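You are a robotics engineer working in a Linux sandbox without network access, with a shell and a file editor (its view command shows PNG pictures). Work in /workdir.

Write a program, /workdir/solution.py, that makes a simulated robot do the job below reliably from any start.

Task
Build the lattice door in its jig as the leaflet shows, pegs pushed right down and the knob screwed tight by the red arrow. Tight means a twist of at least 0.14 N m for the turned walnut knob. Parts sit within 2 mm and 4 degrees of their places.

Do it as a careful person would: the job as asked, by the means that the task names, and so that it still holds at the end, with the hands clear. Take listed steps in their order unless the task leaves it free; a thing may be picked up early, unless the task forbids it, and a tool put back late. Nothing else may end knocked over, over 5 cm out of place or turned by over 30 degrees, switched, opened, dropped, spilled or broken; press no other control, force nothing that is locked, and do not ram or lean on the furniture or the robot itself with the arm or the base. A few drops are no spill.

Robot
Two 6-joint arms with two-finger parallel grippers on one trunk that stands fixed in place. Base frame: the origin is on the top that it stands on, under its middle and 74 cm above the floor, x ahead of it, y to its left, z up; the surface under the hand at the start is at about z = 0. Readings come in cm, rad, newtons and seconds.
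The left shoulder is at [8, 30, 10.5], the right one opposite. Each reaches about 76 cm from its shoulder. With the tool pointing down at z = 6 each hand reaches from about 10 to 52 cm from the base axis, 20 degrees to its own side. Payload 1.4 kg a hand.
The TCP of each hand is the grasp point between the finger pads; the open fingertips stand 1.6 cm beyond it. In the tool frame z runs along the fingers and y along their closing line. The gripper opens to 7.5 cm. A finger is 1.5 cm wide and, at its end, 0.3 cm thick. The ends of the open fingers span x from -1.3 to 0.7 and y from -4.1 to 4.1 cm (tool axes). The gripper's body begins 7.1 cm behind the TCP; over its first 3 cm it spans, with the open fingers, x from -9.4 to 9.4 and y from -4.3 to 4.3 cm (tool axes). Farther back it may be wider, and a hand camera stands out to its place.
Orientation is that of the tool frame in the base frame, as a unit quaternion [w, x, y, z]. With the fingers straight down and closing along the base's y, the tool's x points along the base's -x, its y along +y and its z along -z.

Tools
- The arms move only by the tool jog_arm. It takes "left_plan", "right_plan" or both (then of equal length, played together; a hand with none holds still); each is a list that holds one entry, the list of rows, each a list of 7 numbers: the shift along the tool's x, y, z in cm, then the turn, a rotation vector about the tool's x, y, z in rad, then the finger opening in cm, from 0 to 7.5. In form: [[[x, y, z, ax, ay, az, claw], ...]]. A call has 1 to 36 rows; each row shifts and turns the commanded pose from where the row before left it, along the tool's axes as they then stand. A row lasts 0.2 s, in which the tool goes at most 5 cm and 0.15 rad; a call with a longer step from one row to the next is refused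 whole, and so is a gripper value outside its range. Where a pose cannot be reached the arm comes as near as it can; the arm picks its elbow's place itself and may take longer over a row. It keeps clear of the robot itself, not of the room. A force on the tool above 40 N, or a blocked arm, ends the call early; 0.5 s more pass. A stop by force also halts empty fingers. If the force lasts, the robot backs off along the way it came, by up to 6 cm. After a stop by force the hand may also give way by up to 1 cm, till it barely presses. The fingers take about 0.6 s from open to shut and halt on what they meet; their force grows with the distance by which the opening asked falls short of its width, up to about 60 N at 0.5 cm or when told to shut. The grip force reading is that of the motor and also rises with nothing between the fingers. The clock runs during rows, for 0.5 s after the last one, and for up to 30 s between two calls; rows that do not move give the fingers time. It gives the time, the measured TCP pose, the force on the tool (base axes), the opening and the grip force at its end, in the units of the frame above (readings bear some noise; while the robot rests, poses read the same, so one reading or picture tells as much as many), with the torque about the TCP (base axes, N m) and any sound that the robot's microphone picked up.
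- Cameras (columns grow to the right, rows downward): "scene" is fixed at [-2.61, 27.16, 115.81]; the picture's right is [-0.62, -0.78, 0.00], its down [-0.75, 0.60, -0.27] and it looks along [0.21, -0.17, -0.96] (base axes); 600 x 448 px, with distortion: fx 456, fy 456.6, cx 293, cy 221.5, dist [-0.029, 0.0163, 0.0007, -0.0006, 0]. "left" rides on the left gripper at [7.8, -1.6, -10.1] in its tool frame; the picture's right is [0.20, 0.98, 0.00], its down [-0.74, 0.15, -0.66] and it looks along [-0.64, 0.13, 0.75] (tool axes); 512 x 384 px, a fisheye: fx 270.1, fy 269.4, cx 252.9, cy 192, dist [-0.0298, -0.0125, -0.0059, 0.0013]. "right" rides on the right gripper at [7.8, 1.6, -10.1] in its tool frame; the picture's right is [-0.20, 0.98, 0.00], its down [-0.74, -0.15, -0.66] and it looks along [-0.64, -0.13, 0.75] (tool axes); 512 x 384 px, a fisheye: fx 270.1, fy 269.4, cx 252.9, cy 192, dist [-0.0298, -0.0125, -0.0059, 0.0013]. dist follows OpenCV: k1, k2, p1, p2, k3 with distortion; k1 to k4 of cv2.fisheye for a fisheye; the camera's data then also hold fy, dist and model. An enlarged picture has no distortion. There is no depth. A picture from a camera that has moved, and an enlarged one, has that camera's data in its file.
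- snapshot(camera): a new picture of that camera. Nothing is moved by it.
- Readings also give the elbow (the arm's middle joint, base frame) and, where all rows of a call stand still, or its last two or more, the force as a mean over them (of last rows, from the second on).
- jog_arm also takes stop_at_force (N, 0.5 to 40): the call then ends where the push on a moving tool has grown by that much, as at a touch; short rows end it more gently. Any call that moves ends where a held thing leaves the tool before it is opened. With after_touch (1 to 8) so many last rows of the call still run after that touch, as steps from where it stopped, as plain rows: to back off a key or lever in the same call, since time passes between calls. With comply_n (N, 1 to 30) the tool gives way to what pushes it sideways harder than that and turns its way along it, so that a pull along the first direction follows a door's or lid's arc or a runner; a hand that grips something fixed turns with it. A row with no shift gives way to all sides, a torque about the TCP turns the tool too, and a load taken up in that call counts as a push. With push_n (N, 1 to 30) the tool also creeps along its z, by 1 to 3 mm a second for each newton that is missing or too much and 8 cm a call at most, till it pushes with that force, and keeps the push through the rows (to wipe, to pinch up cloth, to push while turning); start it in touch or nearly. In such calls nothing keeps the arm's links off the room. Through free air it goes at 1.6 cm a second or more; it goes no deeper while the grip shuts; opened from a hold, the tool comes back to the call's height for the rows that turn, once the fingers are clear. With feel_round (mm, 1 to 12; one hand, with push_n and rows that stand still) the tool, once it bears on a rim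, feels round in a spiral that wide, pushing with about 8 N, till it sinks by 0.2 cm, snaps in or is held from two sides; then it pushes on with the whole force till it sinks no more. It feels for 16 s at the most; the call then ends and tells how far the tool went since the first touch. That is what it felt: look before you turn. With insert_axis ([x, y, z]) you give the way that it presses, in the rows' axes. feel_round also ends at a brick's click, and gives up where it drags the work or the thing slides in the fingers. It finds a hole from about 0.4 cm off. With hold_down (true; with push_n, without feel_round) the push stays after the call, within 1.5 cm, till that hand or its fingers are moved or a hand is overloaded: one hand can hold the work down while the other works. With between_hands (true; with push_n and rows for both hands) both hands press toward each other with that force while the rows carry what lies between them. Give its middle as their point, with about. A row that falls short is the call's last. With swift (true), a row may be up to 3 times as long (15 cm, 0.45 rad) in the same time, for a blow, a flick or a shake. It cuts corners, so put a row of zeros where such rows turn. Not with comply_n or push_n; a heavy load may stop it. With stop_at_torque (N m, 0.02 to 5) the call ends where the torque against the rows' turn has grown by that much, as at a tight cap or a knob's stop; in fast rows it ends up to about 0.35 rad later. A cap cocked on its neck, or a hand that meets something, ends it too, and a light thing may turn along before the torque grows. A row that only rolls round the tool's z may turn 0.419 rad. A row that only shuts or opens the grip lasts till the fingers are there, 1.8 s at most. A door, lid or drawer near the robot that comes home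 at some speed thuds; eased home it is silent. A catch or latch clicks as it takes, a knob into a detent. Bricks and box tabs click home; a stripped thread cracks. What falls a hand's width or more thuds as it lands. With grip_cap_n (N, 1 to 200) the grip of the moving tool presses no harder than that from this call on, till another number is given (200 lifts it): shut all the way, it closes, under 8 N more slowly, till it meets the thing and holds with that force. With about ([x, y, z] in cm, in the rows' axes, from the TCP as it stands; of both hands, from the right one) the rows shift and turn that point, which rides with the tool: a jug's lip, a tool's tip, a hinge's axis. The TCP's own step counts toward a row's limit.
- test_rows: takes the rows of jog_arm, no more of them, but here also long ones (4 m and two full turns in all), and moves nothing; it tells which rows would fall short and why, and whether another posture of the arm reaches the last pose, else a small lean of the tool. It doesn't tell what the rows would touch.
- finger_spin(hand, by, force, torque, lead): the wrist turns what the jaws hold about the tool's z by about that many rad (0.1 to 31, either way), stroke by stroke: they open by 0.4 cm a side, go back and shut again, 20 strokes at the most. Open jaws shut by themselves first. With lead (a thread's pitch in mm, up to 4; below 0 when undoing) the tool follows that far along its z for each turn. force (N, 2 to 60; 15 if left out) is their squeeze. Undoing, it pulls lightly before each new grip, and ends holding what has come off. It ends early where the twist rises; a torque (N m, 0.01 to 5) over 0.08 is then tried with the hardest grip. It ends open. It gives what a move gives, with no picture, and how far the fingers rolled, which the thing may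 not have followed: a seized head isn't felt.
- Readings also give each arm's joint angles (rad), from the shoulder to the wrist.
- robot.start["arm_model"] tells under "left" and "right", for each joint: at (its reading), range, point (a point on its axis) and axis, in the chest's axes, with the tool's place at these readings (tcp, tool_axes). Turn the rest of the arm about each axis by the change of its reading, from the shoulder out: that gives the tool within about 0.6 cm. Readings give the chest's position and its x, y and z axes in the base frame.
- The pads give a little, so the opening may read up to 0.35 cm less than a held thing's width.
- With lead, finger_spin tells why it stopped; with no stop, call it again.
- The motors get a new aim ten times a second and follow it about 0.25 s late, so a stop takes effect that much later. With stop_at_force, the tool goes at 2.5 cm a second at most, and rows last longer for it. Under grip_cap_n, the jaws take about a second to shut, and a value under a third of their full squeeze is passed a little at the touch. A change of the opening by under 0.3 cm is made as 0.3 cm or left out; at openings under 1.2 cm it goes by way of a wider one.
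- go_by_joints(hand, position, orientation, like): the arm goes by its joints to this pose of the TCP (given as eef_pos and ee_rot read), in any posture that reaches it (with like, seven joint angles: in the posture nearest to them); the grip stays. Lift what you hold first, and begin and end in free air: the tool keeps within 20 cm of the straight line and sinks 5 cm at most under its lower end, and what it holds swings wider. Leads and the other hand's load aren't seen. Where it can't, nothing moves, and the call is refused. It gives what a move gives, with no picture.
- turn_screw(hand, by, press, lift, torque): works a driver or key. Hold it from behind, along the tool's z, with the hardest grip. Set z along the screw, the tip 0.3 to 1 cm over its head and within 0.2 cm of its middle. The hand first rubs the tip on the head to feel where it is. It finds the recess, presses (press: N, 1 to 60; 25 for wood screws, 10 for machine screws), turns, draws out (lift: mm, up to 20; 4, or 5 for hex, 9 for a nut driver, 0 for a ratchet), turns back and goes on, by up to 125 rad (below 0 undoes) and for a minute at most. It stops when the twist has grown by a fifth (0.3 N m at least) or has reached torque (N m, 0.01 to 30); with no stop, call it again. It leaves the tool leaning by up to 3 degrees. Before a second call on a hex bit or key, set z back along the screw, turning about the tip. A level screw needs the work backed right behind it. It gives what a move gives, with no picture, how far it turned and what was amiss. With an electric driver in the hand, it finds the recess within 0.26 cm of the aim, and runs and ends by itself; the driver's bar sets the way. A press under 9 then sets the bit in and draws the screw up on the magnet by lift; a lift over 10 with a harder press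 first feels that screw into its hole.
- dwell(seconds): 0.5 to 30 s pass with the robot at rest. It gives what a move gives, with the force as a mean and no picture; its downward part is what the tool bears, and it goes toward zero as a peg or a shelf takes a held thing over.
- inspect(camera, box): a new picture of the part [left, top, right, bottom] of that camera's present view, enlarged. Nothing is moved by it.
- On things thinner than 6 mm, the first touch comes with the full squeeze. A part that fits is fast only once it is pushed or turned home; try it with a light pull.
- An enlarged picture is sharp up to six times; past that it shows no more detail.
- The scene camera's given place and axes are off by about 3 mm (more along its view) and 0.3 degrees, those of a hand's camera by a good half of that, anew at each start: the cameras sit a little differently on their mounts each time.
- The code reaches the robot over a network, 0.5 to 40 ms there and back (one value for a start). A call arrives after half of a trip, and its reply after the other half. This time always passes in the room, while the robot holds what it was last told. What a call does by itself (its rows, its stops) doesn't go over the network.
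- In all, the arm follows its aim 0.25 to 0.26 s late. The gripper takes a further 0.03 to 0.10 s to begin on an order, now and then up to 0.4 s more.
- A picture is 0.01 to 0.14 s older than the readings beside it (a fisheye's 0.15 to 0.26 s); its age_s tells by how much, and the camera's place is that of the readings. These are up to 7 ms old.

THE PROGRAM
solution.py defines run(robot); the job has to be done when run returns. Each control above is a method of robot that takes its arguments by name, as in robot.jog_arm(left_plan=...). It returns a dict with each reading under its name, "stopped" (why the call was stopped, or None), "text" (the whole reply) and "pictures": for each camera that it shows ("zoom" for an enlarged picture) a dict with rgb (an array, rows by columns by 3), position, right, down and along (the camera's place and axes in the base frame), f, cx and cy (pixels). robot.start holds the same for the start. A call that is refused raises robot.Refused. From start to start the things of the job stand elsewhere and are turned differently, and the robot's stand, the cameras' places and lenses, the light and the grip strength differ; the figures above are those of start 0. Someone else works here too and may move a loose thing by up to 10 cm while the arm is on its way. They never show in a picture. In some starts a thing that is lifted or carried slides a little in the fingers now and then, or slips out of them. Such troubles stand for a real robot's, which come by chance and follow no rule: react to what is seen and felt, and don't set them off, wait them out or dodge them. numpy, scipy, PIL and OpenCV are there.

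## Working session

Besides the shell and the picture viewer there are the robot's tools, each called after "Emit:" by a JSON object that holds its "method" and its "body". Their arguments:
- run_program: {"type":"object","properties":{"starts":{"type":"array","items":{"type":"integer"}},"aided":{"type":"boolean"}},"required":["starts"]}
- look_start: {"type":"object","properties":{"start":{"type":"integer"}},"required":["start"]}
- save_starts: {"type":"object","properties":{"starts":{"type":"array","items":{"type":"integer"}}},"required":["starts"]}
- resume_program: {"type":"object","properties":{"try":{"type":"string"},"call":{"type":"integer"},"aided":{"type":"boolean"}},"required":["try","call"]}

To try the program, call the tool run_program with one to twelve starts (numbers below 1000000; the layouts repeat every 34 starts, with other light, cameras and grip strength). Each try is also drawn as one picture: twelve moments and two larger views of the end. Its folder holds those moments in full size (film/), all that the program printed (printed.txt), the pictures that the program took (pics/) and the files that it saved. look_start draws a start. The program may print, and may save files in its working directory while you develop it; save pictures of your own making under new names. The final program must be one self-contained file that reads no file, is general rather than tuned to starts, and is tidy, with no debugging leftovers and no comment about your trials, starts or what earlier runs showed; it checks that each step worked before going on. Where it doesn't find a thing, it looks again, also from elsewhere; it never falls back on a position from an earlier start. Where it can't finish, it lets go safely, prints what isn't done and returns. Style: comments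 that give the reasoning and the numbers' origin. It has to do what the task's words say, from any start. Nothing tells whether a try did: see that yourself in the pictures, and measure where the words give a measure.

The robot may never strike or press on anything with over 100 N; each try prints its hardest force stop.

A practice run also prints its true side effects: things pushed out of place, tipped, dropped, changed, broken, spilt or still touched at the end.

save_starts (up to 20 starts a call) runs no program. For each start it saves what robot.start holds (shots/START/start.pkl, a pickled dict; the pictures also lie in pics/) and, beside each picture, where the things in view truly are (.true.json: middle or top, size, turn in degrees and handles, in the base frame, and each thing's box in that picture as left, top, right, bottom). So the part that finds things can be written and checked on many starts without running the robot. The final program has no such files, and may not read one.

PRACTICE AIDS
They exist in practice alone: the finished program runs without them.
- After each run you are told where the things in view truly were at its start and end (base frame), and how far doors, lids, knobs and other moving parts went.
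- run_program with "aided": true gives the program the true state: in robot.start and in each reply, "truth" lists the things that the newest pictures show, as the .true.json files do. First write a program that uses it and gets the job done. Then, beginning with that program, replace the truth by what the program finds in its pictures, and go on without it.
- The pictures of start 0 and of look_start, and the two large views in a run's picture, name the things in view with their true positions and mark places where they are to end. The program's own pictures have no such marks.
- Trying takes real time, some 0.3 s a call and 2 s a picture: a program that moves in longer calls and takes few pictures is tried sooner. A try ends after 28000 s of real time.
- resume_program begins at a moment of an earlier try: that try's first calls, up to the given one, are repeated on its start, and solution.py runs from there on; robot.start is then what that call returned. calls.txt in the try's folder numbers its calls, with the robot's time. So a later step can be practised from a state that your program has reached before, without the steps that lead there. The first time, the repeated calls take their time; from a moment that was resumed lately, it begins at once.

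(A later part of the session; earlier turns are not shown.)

Emit:
{"method": "run_program", "body": {"starts": [100,49,56,58,65,39,43,63,37,42,48,44]}}

```text
start 100: the program ran to its end; ended at 2060 s after 3844 calls; force stops 0; side effects: none; picture: runs/042_start100/film.png
truly, at the start (base frame, cm): studded cherry stile middle [32.8, 37.0, 1.2], turned 2.0 degrees; cherry door rail middle [34.8, 49.6, 0.8], turned -170.0 degrees; plain cherry stile middle [25.8, 42.6, 0.8], turned -2.0 degrees; cherry door rail middle [10.8, 52.1, 0.8], turned -159.0 degrees; long lattice bar middle [11.0, 5.2, 0.6], turned -93.0 degrees; long lattice bar middle [33.5, -5.5, 1.5], turned 0.0 degrees; short lattice bar middle [33.5, -8.5, 1.5], turned 0.0 degrees; short lattice bar middle [57.0, -13.0, 0.6], turned 130.0 degrees; short lattice bar middle [24.4, -16.2, 1.5], turned -178.0 degrees; pointed walnut brace middle [51.6, 1.0, 0.6], turned -79.0 degrees; walnut peg middle [34.8, -36.7, 1.4], turned 121.0 degrees; pointed walnut brace middle [38.2, 1.5, 0.6], turned 176.0 degrees; walnut peg middle [33.6, -22.4, 2.3], turned -173.0 degrees; pointed walnut brace middle [51.3, -35.8, 0.6], turned -131.0 degrees; walnut peg middle [47.5, -20.9, 1.4], turned 145.0 degrees; pointed walnut brace middle [24.7, -24.5, 1.5], turned -94.0 degrees
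truly, at the end (base frame, cm): studded cherry stile middle [25.5, 17.0, 2.4], turned -90.0 degrees; cherry door rail middle [34.1, 28.1, 2.0], turned 180.0 degrees; plain cherry stile middle [42.6, 17.0, 2.0], turned 90.0 degrees; cherry door rail middle [34.0, 5.9, 2.0], turned 0.0 degrees; long lattice bar middle [31.5, 17.0, 2.2], turned -90.0 degrees; long lattice bar middle [36.5, 17.0, 2.2], turned -90.0 degrees; short lattice bar middle [34.0, 17.0, 2.2], turned 0.0 degrees; short lattice bar middle [34.0, 22.0, 2.2], turned 0.0 degrees; short lattice bar middle [34.0, 12.0, 2.2], turned 0.0 degrees; pointed walnut brace middle [39.0, 9.5, 2.2], turned 45.0 degrees; walnut peg middle [42.6, 28.0, 2.6], turned -101.0 degrees; pointed walnut brace middle [39.0, 24.5, 2.2], turned 134.0 degrees; walnut peg middle [25.4, 6.0, 2.6], turned -169.0 degrees; pointed walnut brace middle [29.0, 24.5, 2.2], turned 45.0 degrees; walnut peg middle [42.6, 5.9, 2.6], turned -146.0 degrees; pointed walnut brace middle [29.0, 9.5, 2.2], turned 135.0 degrees
The door is built.

start 49: the program ran to its end; ended at 2253 s after 4240 calls; force stops 0; side effects: none; picture: runs/042_start49/film.png
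truly, at the start (base frame, cm): studded cherry stile middle [28.3, 41.7, 1.2], turned -1.0 degrees; cherry door rail middle [38.0, 52.8, 0.8], turned -179.0 degrees; plain cherry stile middle [23.8, 47.0, 0.8], turned -4.0 degrees; cherry door rail middle [41.5, 66.2, 0.8], turned -159.0 degrees; long lattice bar middle [53.1, -4.3, 0.6], turned 75.0 degrees; long lattice bar middle [33.5, -0.5, 1.5], turned 0.0 degrees; short lattice bar middle [33.0, -14.5, 1.5], turned -114.0 degrees; short lattice bar middle [37.7, 5.0, 1.2], turned 11.0 degrees; short lattice bar middle [48.1, -29.0, 1.1], turned -63.0 degrees; pointed walnut brace middle [11.7, 14.5, 0.6], turned 149.0 degrees; walnut peg middle [14.2, -28.4, 1.4], turned -65.0 degrees; pointed walnut brace middle [16.7, -17.5, 0.6], turned -162.0 degrees; walnut peg middle [40.1, -25.0, 1.4], turned 69.0 degrees; pointed walnut brace middle [45.6, -10.6, 0.8], turned -49.0 degrees; walnut peg middle [39.1, -21.5, 2.3], turned -90.0 degrees; pointed walnut brace middle [36.9, -32.8, 0.6], turned 124.0 degrees
truly, at the end (base frame, cm): studded cherry stile middle [25.5, 22.0, 2.4], turned -90.0 degrees; cherry door rail middle [34.0, 10.9, 2.0], turned 0.0 degrees; plain cherry stile middle [42.6, 21.9, 2.0], turned 90.0 degrees; cherry door rail middle [34.1, 33.1, 2.0], turned 180.0 degrees; long lattice bar middle [36.6, 22.0, 2.2], turned 90.0 degrees; long lattice bar middle [31.6, 22.0, 2.2], turned -90.0 degrees; short lattice bar middle [34.0, 22.0, 2.2], turned 0.0 degrees; short lattice bar middle [34.0, 27.0, 2.2], turned 0.0 degrees; short lattice bar middle [34.0, 17.0, 2.2], turned 180.0 degrees; pointed walnut brace middle [29.1, 14.5, 2.2], turned 135.0 degrees; walnut peg middle [42.6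, 33.0, 2.6], turned -11.0 degrees; pointed walnut brace middle [39.1, 14.5, 2.2], turned 44.0 degrees; walnut peg middle [42.6, 10.9, 2.6], turned 169.0 degrees; pointed walnut brace middle [39.0, 29.4, 2.2], turned 135.0 degrees; walnut peg middle [25.4, 11.0, 2.6], turned 56.0 degrees; pointed walnut brace middle [29.1, 29.5, 2.2], turned 45.0 degrees
The door is built.

start 56: the program ran to its end; ended at 2314 s after 3942 calls; force stops 0; side effects: none; picture: runs/042_start56/film.png
truly, at the start (base frame, cm): studded cherry stile middle [30.6, 42.6, 1.2], turned 3.0 degrees; cherry door rail middle [17.9, 67.7, 0.8], turned -20.0 degrees; plain cherry stile middle [22.8, 49.2, 0.8], turned -2.0 degrees; cherry door rail middle [44.6, 60.0, 0.8], turned -14.0 degrees; long lattice bar middle [41.9, 5.3, 0.3], turned 2.0 degrees; long lattice bar middle [33.5, -0.5, 1.5], turned 0.0 degrees; short lattice bar middle [33.5, -3.5, 1.5], turned 0.0 degrees; short lattice bar middle [62.7, -19.1, 0.6], turned -59.0 degrees; short lattice bar middle [52.1, -18.1, 0.6], turned 93.0 degrees; pointed walnut brace middle [29.3, -29.1, 0.6], turned -32.0 degrees; walnut peg middle [20.4, -19.4, 0.4], turned 90.0 degrees; pointed walnut brace middle [40.2, -30.5, 0.6], turned -160.0 degrees; walnut peg middle [44.0, -25.2, 1.4], turned -114.0 degrees; pointed walnut brace middle [57.5, -4.4, 0.6], turned -156.0 degrees; walnut peg middle [38.1, -13.9, 2.3], turned -160.0 degrees; pointed walnut brace middle [14.3, -1.1, 0.6], turned -4.0 degrees
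truly, at the end (base frame, cm): 
The door is built.

start 58: the program ran to its end; ended at 1953 s after 3232 calls; force stops 0; side effects: none; picture: runs/042_start58/film.png
truly, at the start (base frame, cm): studded cherry stile middle [33.8, 41.8, 1.2], turned -6.0 degrees; cherry door rail middle [32.5, 53.3, 0.8], turned -180.0 degrees; plain cherry stile middle [39.1, 48.0, 0.8], turned 2.0 degrees; cherry door rail middle [45.2, 66.1, 0.8], turned 58.0 degrees; long lattice bar middle [33.5, 2.5, 1.5], turned 0.0 degrees; long lattice bar middle [48.1, 11.3, 0.6], turned -86.0 degrees; short lattice bar middle [32.7, 5.2, 0.6], turned -6.0 degrees; short lattice bar middle [49.9, -17.3, 1.1], turned -5.0 degrees; short lattice bar middle [34.9, -32.0, 0.6], turned -161.0 degrees; pointed walnut brace middle [19.7, -22.0, 1.1], turned 176.0 degrees; walnut peg middle [33.1, -26.5, 1.4], turned -82.0 degrees; pointed walnut brace middle [51.8, 8.3, 0.6], turned -87.0 degrees; walnut peg middle [35.8, -21.5, 2.3], turned -90.0 degrees; pointed walnut brace middle [16.1, 9.1, 0.6], turned 60.0 degrees; walnut peg middle [39.1, -21.5, 2.3], turned -90.0 degrees; pointed walnut brace middle [14.1, -10.9, 0.6], turned -36.0 degrees
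truly, at the end (base frame, cm): studded cherry stile middle [25.5, 22.0, 2.4], turned -90.0 degrees; cherry door rail middle [34.0, 10.9, 2.0], turned 0.0 degrees; plain cherry stile middle [42.6, 21.9, 2.0], turned 90.0 degrees; cherry door rail middle [34.1, 33.0, 2.0], turned 180.0 degrees; long lattice bar middle [31.5, 22.0, 2.2], turned -90.0 degrees; long lattice bar middle [36.5, 22.0, 2.2], turned 90.0 degrees; short lattice bar middle [34.0, 26.9, 2.2], turned 180.0 degrees; short lattice bar middle [34.0, 17.0, 2.2], turned -180.0 degrees; short lattice bar middle [34.0, 21.9, 2.2], turned 0.0 degrees; pointed walnut brace middle [39.1, 29.4, 2.2], turned -45.0 degrees; walnut peg middle [42.6, 10.9, 2.6], turned 124.0 degrees; pointed walnut brace middle [39.1, 14.5, 2.2], turned -136.0 degrees; walnut peg middle [25.4, 10.9, 2.6], turned -56.0 degrees; pointed walnut brace middle [29.0, 29.5, 2.2], turned -135.0 degrees; pointed walnut brace middle [29.0, 14.5, 2.2], turned -45.0 degrees; walnut peg middle [42.6, 33.0, 2.6], turned 146.0 degrees
The door is built.

start 65: the program ran to its end; ended at 1988 s after 2763 calls; force stops 0; side effects: none; picture: runs/042_start65/film.png
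truly, at the start (base frame, cm): studded cherry stile middle [31.2, 40.8, 1.2], turned 1.0 degrees; cherry door rail middle [33.5, 70.7, 0.8], turned 11.0 degrees; plain cherry stile middle [33.7, 47.3, 0.8], turned 0.0 degrees; cherry door rail middle [24.9, 58.8, 0.8], turned 174.0 degrees; long lattice bar middle [33.5, 2.5, 1.5], turned 0.0 degrees; long lattice bar middle [33.5, -0.5, 1.5], turned 0.0 degrees; short lattice bar middle [50.4, -5.4, 0.6], turned 105.0 degrees; short lattice bar middle [41.4, 5.5, 0.6], turned 1.0 degrees; short lattice bar middle [28.8, -11.2, 1.5], turned 81.0 degrees; pointed walnut brace middle [54.9, -25.8, 0.6], turned -25.0 degrees; walnut peg middle [18.5, -13.8, 1.4], turned 172.0 degrees; pointed walnut brace middle [14.8, 0.5, 0.6], turned -65.0 degrees; walnut peg middle [23.9, -25.9, 1.4], turned -85.0 degrees; pointed walnut brace middle [44.6, -7.8, 1.5], turned 127.0 degrees; walnut peg middle [30.0, -24.4, 1.4], turned -2.0 degrees; pointed walnut brace middle [55.5, -19.6, 0.6], turned -9.0 degrees
truly, at the end (base frame, cm): studded cherry stile middle [25.5, 22.0, 2.4], turned -90.0 degrees; cherry door rail middle [34.1, 33.1, 2.0], turned 180.0 degrees; plain cherry stile middle [42.6, 21.9, 2.0], turned 90.0 degrees; cherry door rail middle [34.0, 10.9, 2.0], turned 0.0 degrees; long lattice bar middle [31.5, 22.0, 2.2], turned -90.0 degrees; long lattice bar middle [36.5, 22.0, 2.2], turned -90.0 degrees; short lattice bar middle [34.0, 27.0, 2.2], turned 180.0 degrees; short lattice bar middle [34.0, 17.0, 2.2], turned 0.0 degrees; short lattice bar middle [34.0, 22.0, 2.2], turned 180.0 degrees; pointed walnut brace middle [39.1, 14.5, 2.2], turned -135.0 degrees; walnut peg middle [25.4, 10.9, 2.6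], turned -56.0 degrees; pointed walnut brace middle [29.0, 14.5, 2.2], turned -45.0 degrees; walnut peg middle [42.6, 10.9, 2.6], turned 11.0 degrees; pointed walnut brace middle [39.1, 29.4, 2.2], turned -45.0 degrees; walnut peg middle [25.5, 33.1, 2.6], turned 169.0 degrees; pointed walnut brace middle [29.0, 29.5, 2.2], turned -135.0 degrees
The door is built.

start 39: the program ran to its end; ended at 2200 s after 3459 calls; force stops 0; side effects: none; picture: runs/042_start39/film.png
truly, at the start (base frame, cm): studded cherry stile middle [35.3, 43.3, 1.2], turned 0.0 degrees; cherry door rail middle [35.9, 53.4, 0.8], turned 2.0 degrees; plain cherry stile middle [34.5, 47.5, 0.8], turned 0.0 degrees; cherry door rail middle [19.0, 62.4, 0.8], turned -6.0 degrees; long lattice bar middle [16.8, 26.3, 0.6], turned 88.0 degrees; long lattice bar middle [33.5, -0.5, 1.5], turned 0.0 degrees; short lattice bar middle [47.6, -26.0, 0.6], turned 4.0 degrees; short lattice bar middle [33.5, -6.5, 1.5], turned 0.0 degrees; short lattice bar middle [48.7, 5.2, 0.6], turned -97.0 degrees; pointed walnut brace middle [32.7, 6.2, 0.6], turned 178.0 degrees; walnut peg middle [32.5, -21.5, 2.3], turned -90.0 degrees; pointed walnut brace middle [47.2, -20.3, 0.2], turned -125.0 degrees; walnut peg middle [35.0, -16.1, 2.3], turned 127.0 degrees; pointed walnut brace middle [13.8, -13.0, 0.6], turned 131.0 degrees; walnut peg middle [34.0, -29.7, 1.4], turned -47.0 degrees; pointed walnut brace middle [24.4, -31.6, 0.6], turned 13.0 degrees
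truly, at the end (base frame, cm): studded cherry stile middle [25.5, 22.0, 2.4], turned -90.0 degrees; cherry door rail middle [34.0, 10.9, 2.0], turned 0.0 degrees; plain cherry stile middle [42.6, 21.9, 2.0], turned 90.0 degrees; cherry door rail middle [34.1, 33.0, 2.0], turned 180.0 degrees; long lattice bar middle [31.5, 22.0, 2.2], turned 90.0 degrees; long lattice bar middle [36.5, 22.0, 2.2], turned -90.0 degrees; short lattice bar middle [34.0, 17.0, 2.2], turned 180.0 degrees; short lattice bar middle [34.0, 22.0, 2.2], turned 0.0 degrees; short lattice bar middle [34.0, 27.0, 2.2], turned 180.0 degrees; pointed walnut brace middle [39.1, 29.4, 2.2], turned 135.0 degrees; pointed walnut brace middle [39.1, 14.5, 2.2], turned 45.0 degrees; walnut peg middle [42.6, 10.9, 2.6], turned -34.0 degrees; pointed walnut brace middle [29.1, 14.5, 2.2], turned 135.0 degrees; pointed walnut brace middle [29.0, 29.5, 2.2], turned -135.0 degrees; walnut peg middle [42.6, 33.0, 2.6], turned 123.0 degrees; turned walnut knob middle [25.3, 22.0, 4.2], turned 73.0 degrees
The door is built.

start 43: the program ran to its end; ended at 2115 s after 3431 calls; force stops 0; side effects: none; picture: runs/042_start43/film.png
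truly, at the start (base frame, cm): studded cherry stile middle [20.5, -0.5, 1.2], turned -3.0 degrees; cherry door rail middle [33.5, 9.1, 0.8], turned 150.0 degrees; plain cherry stile middle [35.1, 30.9, 0.8], turned 180.0 degrees; cherry door rail middle [37.3, 21.9, 0.8], turned -7.0 degrees; long lattice bar middle [22.9, -33.9, 0.6], turned -179.0 degrees; long lattice bar middle [33.5, -40.5, 1.5], turned 0.0 degrees; short lattice bar middle [57.3, -45.3, 0.6], turned -129.0 degrees; short lattice bar middle [33.5, -46.5, 1.5], turned 0.0 degrees; short lattice bar middle [33.5, -49.5, 1.5], turned 0.0 degrees; pointed walnut brace middle [57.5, -65.0, 0.6], turned 30.0 degrees; walnut peg middle [36.0, -71.6, 1.4], turned 146.0 degrees; pointed walnut brace middle [25.8, -67.3, 0.6], turned -174.0 degrees; walnut peg middle [34.7, -64.4, 0.4], turned 180.0 degrees; pointed walnut brace middle [14.4, -40.9, 0.6], turned -18.0 degrees; walnut peg middle [38.4, -59.7, 2.3], turned 49.0 degrees; pointed walnut brace middle [17.1, -47.1, 0.6], turned -121.0 degrees
truly, at the end (base frame, cm): studded cherry stile middle [25.5, -18.0, 2.4], turned -90.0 degrees; cherry door rail middle [34.1, -7.0, 2.0], turned 180.0 degrees; plain cherry stile middle [42.6, -18.1, 2.0], turned 90.0 degrees; cherry door rail middle [34.0, -29.1, 2.0], turned 0.0 degrees; long lattice bar middle [36.5, -18.0, 2.2], turned -90.0 degrees; long lattice bar middle [31.6, -18.0, 2.2], turned 90.0 degrees; short lattice bar middle [34.1, -13.0, 2.2], turned 0.0 degrees; short lattice bar middle [34.1, -23.0, 2.2], turned 0.0 degrees; short lattice bar middle [34.1, -18.0, 2.2], turned 0.0 degrees; pointed walnut brace middle [39.1, -25.5, 2.2], turned 45.0 degrees; walnut peg middle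 [42.6, -29.1, 2.6], turned -169.0 degrees; pointed walnut brace middle [29.1, -10.5, 2.2], turned -135.0 degrees; walnut peg middle [42.6, -7.0, 2.6], turned 11.0 degrees; pointed walnut brace middle [39.1, -10.6, 2.2], turned -45.0 degrees; walnut peg middle [25.4, -29.0, 2.6], turned -11.0 degrees; pointed walnut brace middle [29.1, -25.5, 2.2], turned -45.0 degrees
The door is built.

start 63: the program ran to its end; ended at 1885 s after 3654 calls; force stops 0; side effects: none; picture: runs/042_start63/film.png
truly, at the start (base frame, cm): studded cherry stile middle [27.2, 36.0, 1.2], turned -3.0 degrees; cherry door rail middle [28.3, 49.1, 0.8], turned -176.0 degrees; plain cherry stile middle [28.9, 42.8, 0.8], turned -6.0 degrees; cherry door rail middle [25.9, 64.7, 0.8], turned -12.0 degrees; long lattice bar middle [5.2, -10.5, 0.6], turned -156.0 degrees; long lattice bar middle [28.5, -5.5, 1.5], turned 0.0 degrees; short lattice bar middle [28.5, -8.5, 1.5], turned 0.0 degrees; short lattice bar middle [44.0, -35.2, 0.6], turned -153.0 degrees; short lattice bar middle [56.0, -17.5, 0.6], turned -178.0 degrees; pointed walnut brace middle [42.4, -4.1, 0.6], turned -101.0 degrees; walnut peg middle [30.7, -30.1, 1.4], turned 28.0 degrees; pointed walnut brace middle [28.4, -17.1, 1.5], turned 128.0 degrees; walnut peg middle [30.8, -26.5, 2.3], turned -90.0 degrees; pointed walnut brace middle [22.4, 1.1, 0.6], turned -168.0 degrees; walnut peg middle [34.1, -26.5, 2.3], turned -90.0 degrees; pointed walnut brace middle [41.2, -14.7, 0.7], turned -127.0 degrees
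truly, at the end (base frame, cm): studded cherry stile middle [20.5, 17.0, 2.4], turned -90.0 degrees; cherry door rail middle [29.1, 28.1, 2.0], turned 180.0 degrees; plain cherry stile middle [37.6, 16.9, 2.0], turned 90.0 degrees; cherry door rail middle [29.0, 5.9, 2.0], turned 0.0 degrees; long lattice bar middle [31.5, 16.9, 2.2], turned 90.0 degrees; long lattice bar middle [26.5, 17.0, 2.2], turned -90.0 degrees; short lattice bar middle [29.0, 17.0, 2.2], turned 0.0 degrees; short lattice bar middle [29.0, 12.0, 2.2], turned 0.0 degrees; short lattice bar middle [29.0, 22.0, 2.2], turned 0.0 degrees; pointed walnut brace middle [24.1, 24.5, 2.2], turned 45.0 degrees; walnut peg middle [20.4, 6.0, 2.6], turned 79.0 degrees; pointed walnut brace middle [24.1, 9.5, 2.2], turned 135.0 degrees; walnut peg middle [20.5, 28.1, 2.6], turned 56.0 degrees; pointed walnut brace middle [34.1, 9.5, 2.2], turned 44.0 degrees; walnut peg middle [37.6, 5.9, 2.6], turned 169.0 degrees; pointed walnut brace middle [34.0, 24.4, 2.2], turned -46.0 degrees
The door is built.

start 37: the program ran to its end; ended at 2012 s after 3692 calls; force stops 0; side effects: none; picture: runs/042_start37/film.png
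truly, at the start (base frame, cm): studded cherry stile middle [32.0, 32.6, 1.2], turned 173.0 degrees; cherry door rail middle [20.0, 40.0, 0.8], turned -9.0 degrees; plain cherry stile middle [22.5, 58.7, 0.8], turned 15.0 degrees; cherry door rail middle [26.0, 47.8, 0.8], turned 13.0 degrees; long lattice bar middle [19.0, -4.2, 0.6], turned 2.0 degrees; long lattice bar middle [33.5, -10.5, 1.5], turned 0.0 degrees; short lattice bar middle [46.5, -35.5, 0.3], turned -85.0 degrees; short lattice bar middle [33.5, -16.5, 1.5], turned 0.0 degrees; short lattice bar middle [60.1, -15.3, 0.6], turned -5.0 degrees; pointed walnut brace middle [56.5, -21.7, 0.6], turned 54.0 degrees; walnut peg middle [29.2, -30.5, 1.3], turned 86.0 degrees; pointed walnut brace middle [12.6, -16.6, 0.6], turned -39.0 degrees; walnut peg middle [33.6, -29.3, 2.3], turned 105.0 degrees; pointed walnut brace middle [11.9, 9.7, 0.6], turned 20.0 degrees; walnut peg middle [39.1, -31.5, 2.3], turned -90.0 degrees; pointed walnut brace middle [33.1, -8.0, 1.5], turned -167.0 degrees
truly, at the end (base frame, cm): studded cherry stile middle [25.5, 12.0, 2.4], turned -90.0 degrees; cherry door rail middle [34.0, 0.9, 2.0], turned 0.0 degrees; plain cherry stile middle [42.6, 11.9, 2.0], turned 90.0 degrees; cherry door rail middle [34.1, 23.0, 2.0], turned 180.0 degrees; long lattice bar middle [31.5, 12.0, 2.2], turned 90.0 degrees; long lattice bar middle [36.5, 12.0, 2.2], turned -90.0 degrees; short lattice bar middle [34.0, 16.9, 2.2], turned 0.0 degrees; short lattice bar middle [34.0, 11.9, 2.2], turned 180.0 degrees; short lattice bar middle [34.0, 6.9, 2.2], turned 180.0 degrees; pointed walnut brace middle [39.1, 19.4, 2.2], turned 135.0 degrees; walnut peg middle [42.6, 23.0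, 2.6], turned 124.0 degrees; pointed walnut brace middle [39.0, 4.4, 2.2], turned 44.0 degrees; walnut peg middle [25.4, 0.9, 2.6], turned 169.0 degrees; pointed walnut brace middle [29.0, 19.5, 2.2], turned -135.0 degrees; walnut peg middle [25.5, 23.0, 2.6], turned 58.0 degrees; pointed walnut brace middle [29.0, 4.5, 2.2], turned -45.0 degrees
The door is built.

start 42: the program ran to its end; ended at 2079 s after 3724 calls; force stops 0; side effects: none; picture: runs/042_start42/film.png
truly, at the start (base frame, cm): studded cherry stile middle [24.4, 31.6, 1.2], turned 4.0 degrees; cherry door rail middle [26.9, 43.9, 0.8], turned -175.0 degrees; plain cherry stile middle [35.7, 38.1, 0.8], turned 1.0 degrees; cherry door rail middle [28.6, 59.6, 0.8], turned 180.0 degrees; long lattice bar middle [26.6, -3.5, 0.6], turned 1.0 degrees; long lattice bar middle [33.5, -10.5, 1.5], turned 0.0 degrees; short lattice bar middle [33.5, -13.5, 1.5], turned 0.0 degrees; short lattice bar middle [29.2, -21.7, 1.5], turned 180.0 degrees; short lattice bar middle [33.5, -19.5, 1.5], turned 0.0 degrees; pointed walnut brace middle [53.8, -28.0, 0.6], turned 40.0 degrees; walnut peg middle [27.0, -34.4, 0.4], turned -174.0 degrees; pointed walnut brace middle [37.8, -37.4, 0.2], turned 3.0 degrees; walnut peg middle [35.8, -31.5, 2.3], turned -90.0 degrees; pointed walnut brace middle [16.2, -10.8, 0.6], turned 165.0 degrees; walnut peg middle [38.8, -34.4, 0.4], turned 172.0 degrees; pointed walnut brace middle [56.3, -7.0, 0.6], turned -145.0 degrees
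truly, at the end (base frame, cm): studded cherry stile middle [25.5, 12.1, 2.4], turned -90.0 degrees; cherry door rail middle [34.0, 0.9, 2.0], turned 0.0 degrees; plain cherry stile middle [42.6, 11.9, 2.0], turned 90.0 degrees; cherry door rail middle [34.1, 23.1, 2.0], turned 180.0 degrees; long lattice bar middle [36.5, 12.0, 2.2], turned 90.0 degrees; long lattice bar middle [31.5, 12.0, 2.2], turned -90.0 degrees; short lattice bar middle [34.0, 12.0, 2.2], turned 180.0 degrees; short lattice bar middle [34.0, 17.0, 2.2], turned 0.0 degrees; short lattice bar middle [34.0, 7.0, 2.2], turned 0.0 degrees; pointed walnut brace middle [29.0, 19.5, 2.2], turned -135.0 degrees; walnut peg middle [42.6, 23.0, 2.6], turned -146.0 degrees; pointed walnut brace middle [39.1, 19.4, 2.2], turned 135.0 degrees; walnut peg middle [25.5, 23.1, 2.6], turned 56.0 degrees; pointed walnut brace middle [29.1, 4.5, 2.2], turned 135.0 degrees; walnut peg middle [42.6, 0.9, 2.6], turned 56.0 degrees; pointed walnut brace middle [39.1, 4.5, 2.2], turned 45.0 degrees
The door is built.

start 48: the program ran to its end; ended at 1917 s after 3004 calls; force stops 0; side effects: none; picture: runs/042_start48/film.png
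truly, at the start (base frame, cm): studded cherry stile middle [33.8, 37.0, 1.2], turned 3.0 degrees; cherry door rail middle [32.5, 48.3, 0.8], turned -180.0 degrees; plain cherry stile middle [37.5, 43.4, 0.8], turned -3.0 degrees; cherry door rail middle [34.3, 61.3, 0.8], turned 148.0 degrees; long lattice bar middle [41.1, -0.2, 0.6], turned 172.0 degrees; long lattice bar middle [21.4, -19.5, 0.3], turned -90.0 degrees; short lattice bar middle [33.5, -8.5, 1.5], turned 0.0 degrees; short lattice bar middle [33.5, -11.5, 1.5], turned 0.0 degrees; short lattice bar middle [57.6, -18.2, 0.6], turned -70.0 degrees; pointed walnut brace middle [8.0, -8.5, 0.6], turned 10.0 degrees; walnut peg middle [41.9, -33.2, 1.4], turned 33.0 degrees; pointed walnut brace middle [13.1, -31.6, 0.6], turned 105.0 degrees; walnut peg middle [31.6, -31.2, 1.4], turned -78.0 degrees; pointed walnut brace middle [37.8, -15.7, 1.5], turned -37.0 degrees; walnut peg middle [48.3, -25.7, 1.4], turned -168.0 degrees; pointed walnut brace middle [43.5, -11.6, 1.5], turned 85.0 degrees
truly, at the end (base frame, cm): studded cherry stile middle [25.5, 17.1, 2.4], turned -90.0 degrees; cherry door rail middle [34.1, 28.1, 2.0], turned 180.0 degrees; plain cherry stile middle [42.6, 16.9, 2.0], turned 90.0 degrees; cherry door rail middle [34.0, 5.9, 2.0], turned 0.0 degrees; long lattice bar middle [31.5, 17.0, 2.2], turned -90.0 degrees; long lattice bar middle [36.5, 16.9, 2.2], turned 90.0 degrees; short lattice bar middle [34.0, 17.0, 2.2], turned 0.0 degrees; short lattice bar middle [34.0, 12.0, 2.2], turned 0.0 degrees; short lattice bar middle [34.0, 22.0, 2.2], turned 180.0 degrees; pointed walnut brace middle [29.0, 9.5, 2.2], turned -45.0 degrees; walnut peg middle [42.6, 5.9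, 2.6], turned 101.0 degrees; pointed walnut brace middle [39.0, 24.4, 2.2], turned 135.0 degrees; walnut peg middle [42.6, 28.0, 2.6], turned 79.0 degrees; pointed walnut brace middle [29.0, 24.5, 2.2], turned -135.0 degrees; walnut peg middle [25.4, 6.0, 2.6], turned -146.0 degrees; pointed walnut brace middle [39.1, 9.5, 2.2], turned -135.0 degrees
The door is built.

start 44: the program ran to its end; ended at 2416 s after 4324 calls; force stops 0; side effects: none; picture: runs/042_start44/film.png
truly, at the start (base frame, cm): studded cherry stile middle [32.4, 31.4, 1.2], turned 4.0 degrees; cherry door rail middle [33.3, 44.5, 0.8], turned 172.0 degrees; plain cherry stile middle [26.6, 38.3, 0.8], turned 3.0 degrees; cherry door rail middle [42.4, 57.9, 0.8], turned -31.0 degrees; long lattice bar middle [22.3, -41.2, 0.6], turned 142.0 degrees; long lattice bar middle [13.4, 7.8, 0.6], turned -80.0 degrees; short lattice bar middle [53.4, -25.9, 0.6], turned 70.0 degrees; short lattice bar middle [33.5, -16.5, 1.5], turned 0.0 degrees; short lattice bar middle [48.1, -31.6, 0.6], turned -93.0 degrees; pointed walnut brace middle [20.4, -31.4, 0.8], turned -6.0 degrees; walnut peg middle [31.6, -22.6, 2.3], turned 93.0 degrees; pointed walnut brace middle [36.3, -4.2, 0.6], turned 17.0 degrees; walnut peg middle [33.7, -37.5, 1.4], turned 40.0 degrees; pointed walnut brace middle [49.7, -6.2, 0.6], turned 17.0 degrees; walnut peg middle [42.2, -29.1, 2.3], turned -133.0 degrees; pointed walnut brace middle [3.3, -8.5, 0.6], turned 8.0 degrees
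truly, at the end (base frame, cm): studded cherry stile middle [25.5, 12.0, 2.4], turned -90.0 degrees; cherry door rail middle [34.1, 23.0, 2.0], turned 180.0 degrees; plain cherry stile middle [42.6, 11.9, 2.0], turned 90.0 degrees; cherry door rail middle [34.0, 0.9, 2.0], turned 0.0 degrees; long lattice bar middle [36.5, 12.0, 2.2], turned -90.0 degrees; long lattice bar middle [31.5, 12.0, 2.2], turned -90.0 degrees; short lattice bar middle [34.0, 12.0, 2.2], turned 0.0 degrees; short lattice bar middle [34.0, 17.0, 2.2], turned 180.0 degrees; short lattice bar middle [34.0, 7.0, 2.2], turned 180.0 degrees; pointed walnut brace middle [39.0, 19.5, 2.2], turned -45.0 degrees; walnut peg middle [25.5, 23.1, 2.6], turned -169.0 degrees; pointed walnut brace middle [39.1, 4.5, 2.2], turned 45.0 degrees; walnut peg middle [42.6, 23.0, 2.6], turned -57.0 degrees; pointed walnut brace middle [29.1, 4.5, 2.2], turned 135.0 degrees; walnut peg middle [25.4, 1.0, 2.6], turned -56.0 degrees; pointed walnut brace middle [29.0, 19.5, 2.2], turned -135.0 degrees
The door is built.
```

View /workdir/runs/042_start56/film.png

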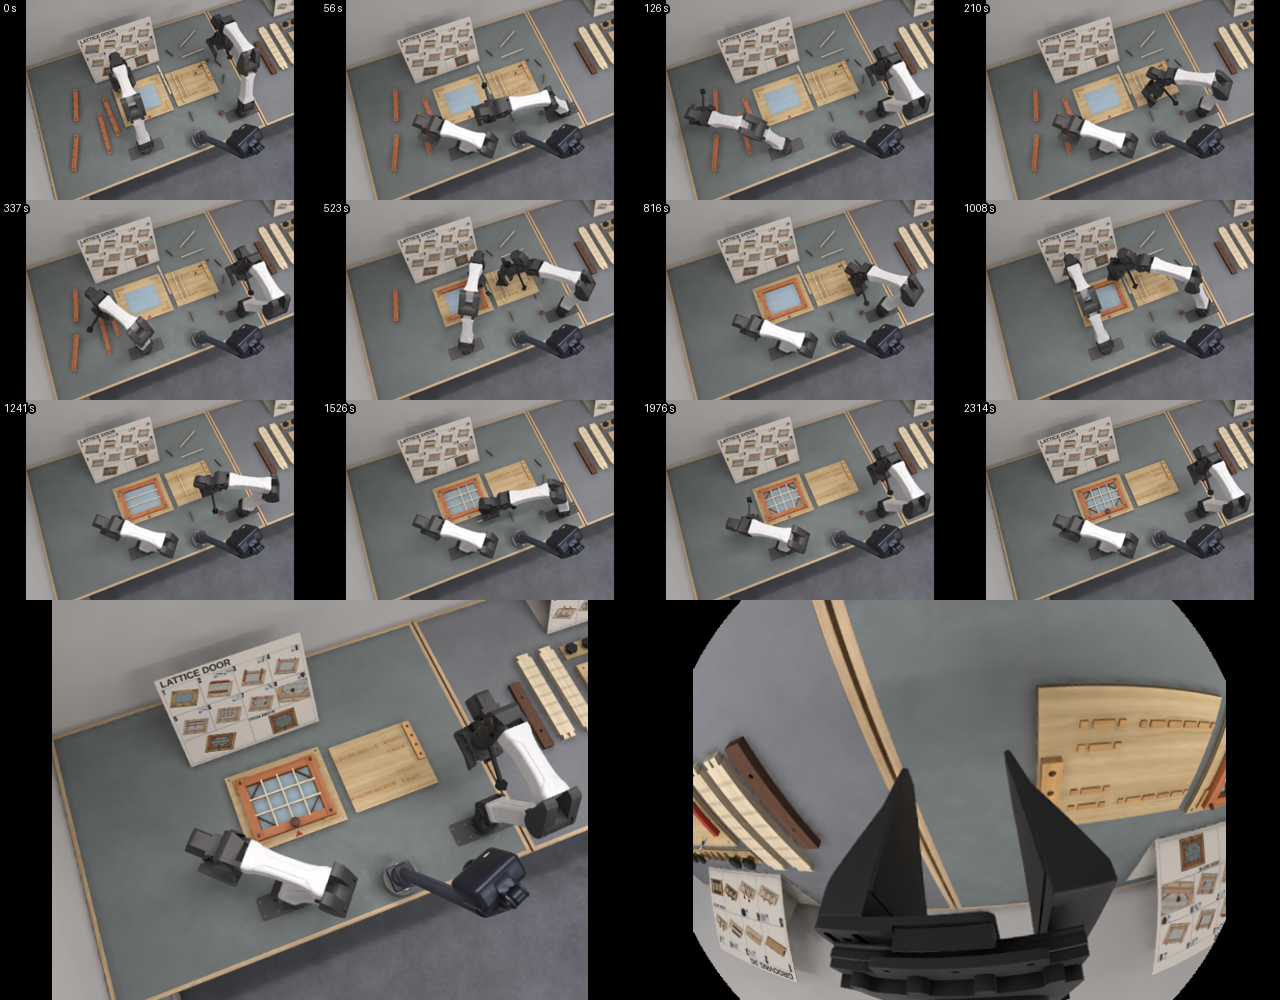

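```bash
cd /workdir && for d in runs/042_*; do echo "== $d $(tail -1 $d/log.txt | cut -c1-5)s"; grep -E 'TROUBLE|BUG|STOP|SHORT|SHOVE|SYNC' $d/log.txt | cut -c1-170; done; ls runs/042_start56 | grep -v '^d0' | head -30; cat runs/042_start56/printed.txt
```

```text
== runs/042_start100 1691 s
 418   STOP left stopped in row 5 (left hand): the held thing left the tool; the commanded pose is now the measured one
 418 TROUBLE the left arm was stopped: stopped in row 5 (left hand): the held thing left the tool; the commanded pose is now the measured one
 420   SYNC left True [-0.09   0.077 -0.004 -0.103 -0.277 -0.53 ]
 917 TROUBLE there is no free way for the left arm
1422 SHOVE brace left cost 3.8 +z [38.982  1.187  0.6  ] [[34.6, 0.6, 1.9], [34.6, 1.3, 1.9], [44.4, 1.6, 1.9]]
== runs/042_start37 1710 s
  40   SYNC right False [ 0.028 -0.148  0.064  0.965  0.255  0.976]
1122 TROUBLE the short bar is not where it was
1497 TROUBLE the knob is not where it was
1515   SHORT left [-1.229  0.507  1.641  1.19   0.548 -1.143] : row 3 (row 3: the arm would meet the robot's body; short by 0.5 cm and 0.0 rad)
1516   SHORT left [-1.229  0.507  1.641  1.19   0.548 -1.143] : row 1 (row 1: the arm would meet the robot's body; short by 0.5 cm and 0.0 rad)
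1516   SHORT left [-1.229  0.507  1.641  1.19   0.548 -1.143] : row 1 (row 1: the arm would meet the robot's body; short by 0.5 cm and 0.0 rad)
1516 TROUBLE the fingers met something beside the knob
1518   SYNC left True [-0.104 -0.092 -0.002 -0.331 -0.008  0.106]
1710   SYNC left False [ 0.281 -0.046  0.575 -0.066  0.441  0.958]
== runs/042_start39 1706 s
 982   SYNC left False [-0.104  0.66  -0.277 -0.259  0.219  0.072]
1356   SHORT right [ 0.873 -0.282  2.334  1.254 -0.132  0.534] : row 1 (row 1: the arm would meet the robot's body; short by 0.5 cm and 0.0 rad)
1357   SHORT right [ 0.873 -0.282  2.334  1.254 -0.132  0.534] : row 1 (row 1: the arm would meet the robot's body; short by 0.5 cm and 0.0 rad)
1357   SHORT right [ 0.873 -0.282  2.334  1.254 -0.132  0.535] : row 1 (row 1: the arm would meet the robot's body; short by 0.6 cm and 0.0 rad)
1357 TROUBLE the fingers met something beside the knob
1359   SYNC right True [-0.055 -0.229  0.135 -0.033  0.082  0.034]
1424 TROUBLE no knob was to be had
1433 TROUBLE there is no free way for the right arm
1439   SHORT left [-1.451  0.641  1.242  0.907  0.042  0.219] : row 3 (row 3: the arm would meet the robot's body; short by 0.6 cm and 0.0 rad)
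1439   SHORT left [-1.451  0.641  1.242  0.907  0.042  0.219] : row 1 (row 1: the arm would meet the robot's body; short by 0.6 cm and 0.0 rad)
1439 TROUBLE the fingers met something beside the knob
1441   SYNC left True [ 0.584 -0.497  1.586 -0.315  0.247  0.105]
1510 TROUBLE no knob was to be had
== runs/042_start42 1726 s
 758 TROUBLE the fingers met something beside the long bar
== runs/042_start43 1658 s
1309   STOP right stopped in row 5 (right hand): the held thing left the tool; the commanded pose is now the measured one
1309 TROUBLE the right arm was stopped: stopped in row 5 (right hand): the held thing left the tool; the commanded pose is now the measured one
1314   SYNC right True [-0.094 -0.065 -0.299 -0.203 -0.084 -0.023]
1437 TROUBLE no brace was to be had
1655   SYNC right False [ 0.01  -0.718  0.069 -0.249 -0.282 -0.086]
== runs/042_start44 1974 s
 548 TROUBLE the rail is not where it was
 649 TROUBLE the peg is not where it was
 763 TROUBLE the peg is not where it was
 790 TROUBLE the peg is not where it was
1048   SYNC right False [ 0.568 -0.171 -0.497  0.187 -0.041 -0.319]
1244   SYNC left False [ 0.001  0.161  0.381 -0.011  0.863 -0.598]
1471   STOP left stopped in row 6 (left hand): the held thing left the tool; the commanded pose is now the measured one
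1471 TROUBLE the left arm was stopped: stopped in row 6 (left hand): the held thing left the tool; the commanded pose is now the measured one
1474   SYNC left True [ 0.075 -0.214  0.037 -0.087 -0.196  0.463]
1632   SHORT right [-0.057 -0.206  2.382  0.966  0.052  0.051] : row 2 (row 2: the arm would meet the robot's body; short by 0.5 cm and 0.017 rad)
1632   SHORT right [-0.056 -0.205  2.387  0.96   0.05   0.05 ] : row 1 (row 1: the arm would meet the robot's body; short by 0.5 cm and 0.0 rad)
1632 TROUBLE the fingers met something beside the brace
1635   SYNC right True [ 0.051  0.058  0.    -0.276  0.147  0.117]
1700 TROUBLE no brace was to be had
1737 TROUBLE the brace is not where it was
== runs/042_start48 1511 s
1511   SYNC left False [-0.314 -0.01  -0.185 -0.355 -0.672  0.834]
== runs/042_start49 1843 s
1150 TROUBLE the fingers did not get the short bar squarely
1185 SHOVE short bar right cost 5.9 -y [38.224  7.22   0.25 ] [[29.2, 6.1, 1.7], [29.2, 6.8, 1.7], [37.0, 6.8, 1.7]]
1416   SYNC left False [ 0.416  0.456  0.376  0.135  0.094 -0.059]
1430 TROUBLE there is no free way for the left arm
1667   SHORT left [-1.558  0.829  0.926  1.334 -0.033  0.576] : row 2 (row 2: the arm would meet the other arm; short by 0.5 cm and 0.0 rad)
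1667   SHORT left [-1.558  0.828  0.927  1.334 -0.033  0.576] : row 1 (row 1: the arm would meet the other arm; short by 0.5 cm and 0.0 rad)
1667 TROUBLE the fingers met something beside the knob
1670   SYNC left True [-0.018  0.015 -0.029 -0.001  0.131  0.225]
1839   SYNC left False [-0.167  0.042 -0.313  0.728  0.12   0.757]
== runs/042_start56 1856 s
 931 TROUBLE the short bar is not where it was
1221   SYNC right False [-0.18  -0.551  0.65   0.669  0.085  0.113]
1292   SYNC left False [ 0.306  0.058 -0.112 -0.098  0.533 -0.889]
1638   SHORT right [ 1.059 -0.537  2.413  1.181 -0.038  0.9  ] : row 1 (row 1: the arm would meet the robot's body; short by 0.5 cm and 0.0 rad)
1638   SHORT right [ 1.067 -0.536  2.416  1.175 -0.036  0.906] : row 2 (row 2: the arm would meet the robot's body; short by 0.6 cm and 0.0 rad)
1639   SHORT right [ 1.067 -0.536  2.416  1.175 -0.036  0.906] : row 1 (row 1: the arm would meet the robot's body; short by 0.6 cm and 0.0 rad)
1639 TROUBLE the fingers met something beside the knob
1642   SYNC right True [-0.298  0.279  0.155 -0.257 -0.153 -0.091]
1683 TROUBLE no knob was to be had
== runs/042_start58 1585 s
 848   SYNC left False [ 0.189 -0.397  0.561 -0.19   0.631 -0.257]
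== runs/042_start63 1594 s
 462   SYNC left False [ 0.586 -0.317  0.23   0.243  0.372 -0.128]
== runs/042_start65 1521 s
 600 TROUBLE the peg is not where it was
 723 TROUBLE the peg is not where it was
1122 TROUBLE the brace is not where it was
1515   SYNC left False [-0.005 -0.167  0.324  0.293  0.411  0.974]
calls.txt
cp_1499.pkl
cp_1715.pkl
cp_2709.pkl
cp_310.pkl
cp_3483.pkl
cp_638.pkl
cp_795.pkl
cp_946.pkl
film
film.png
log.txt
pics
printed.txt
scan.pkl
solution.py
The door is built.
```

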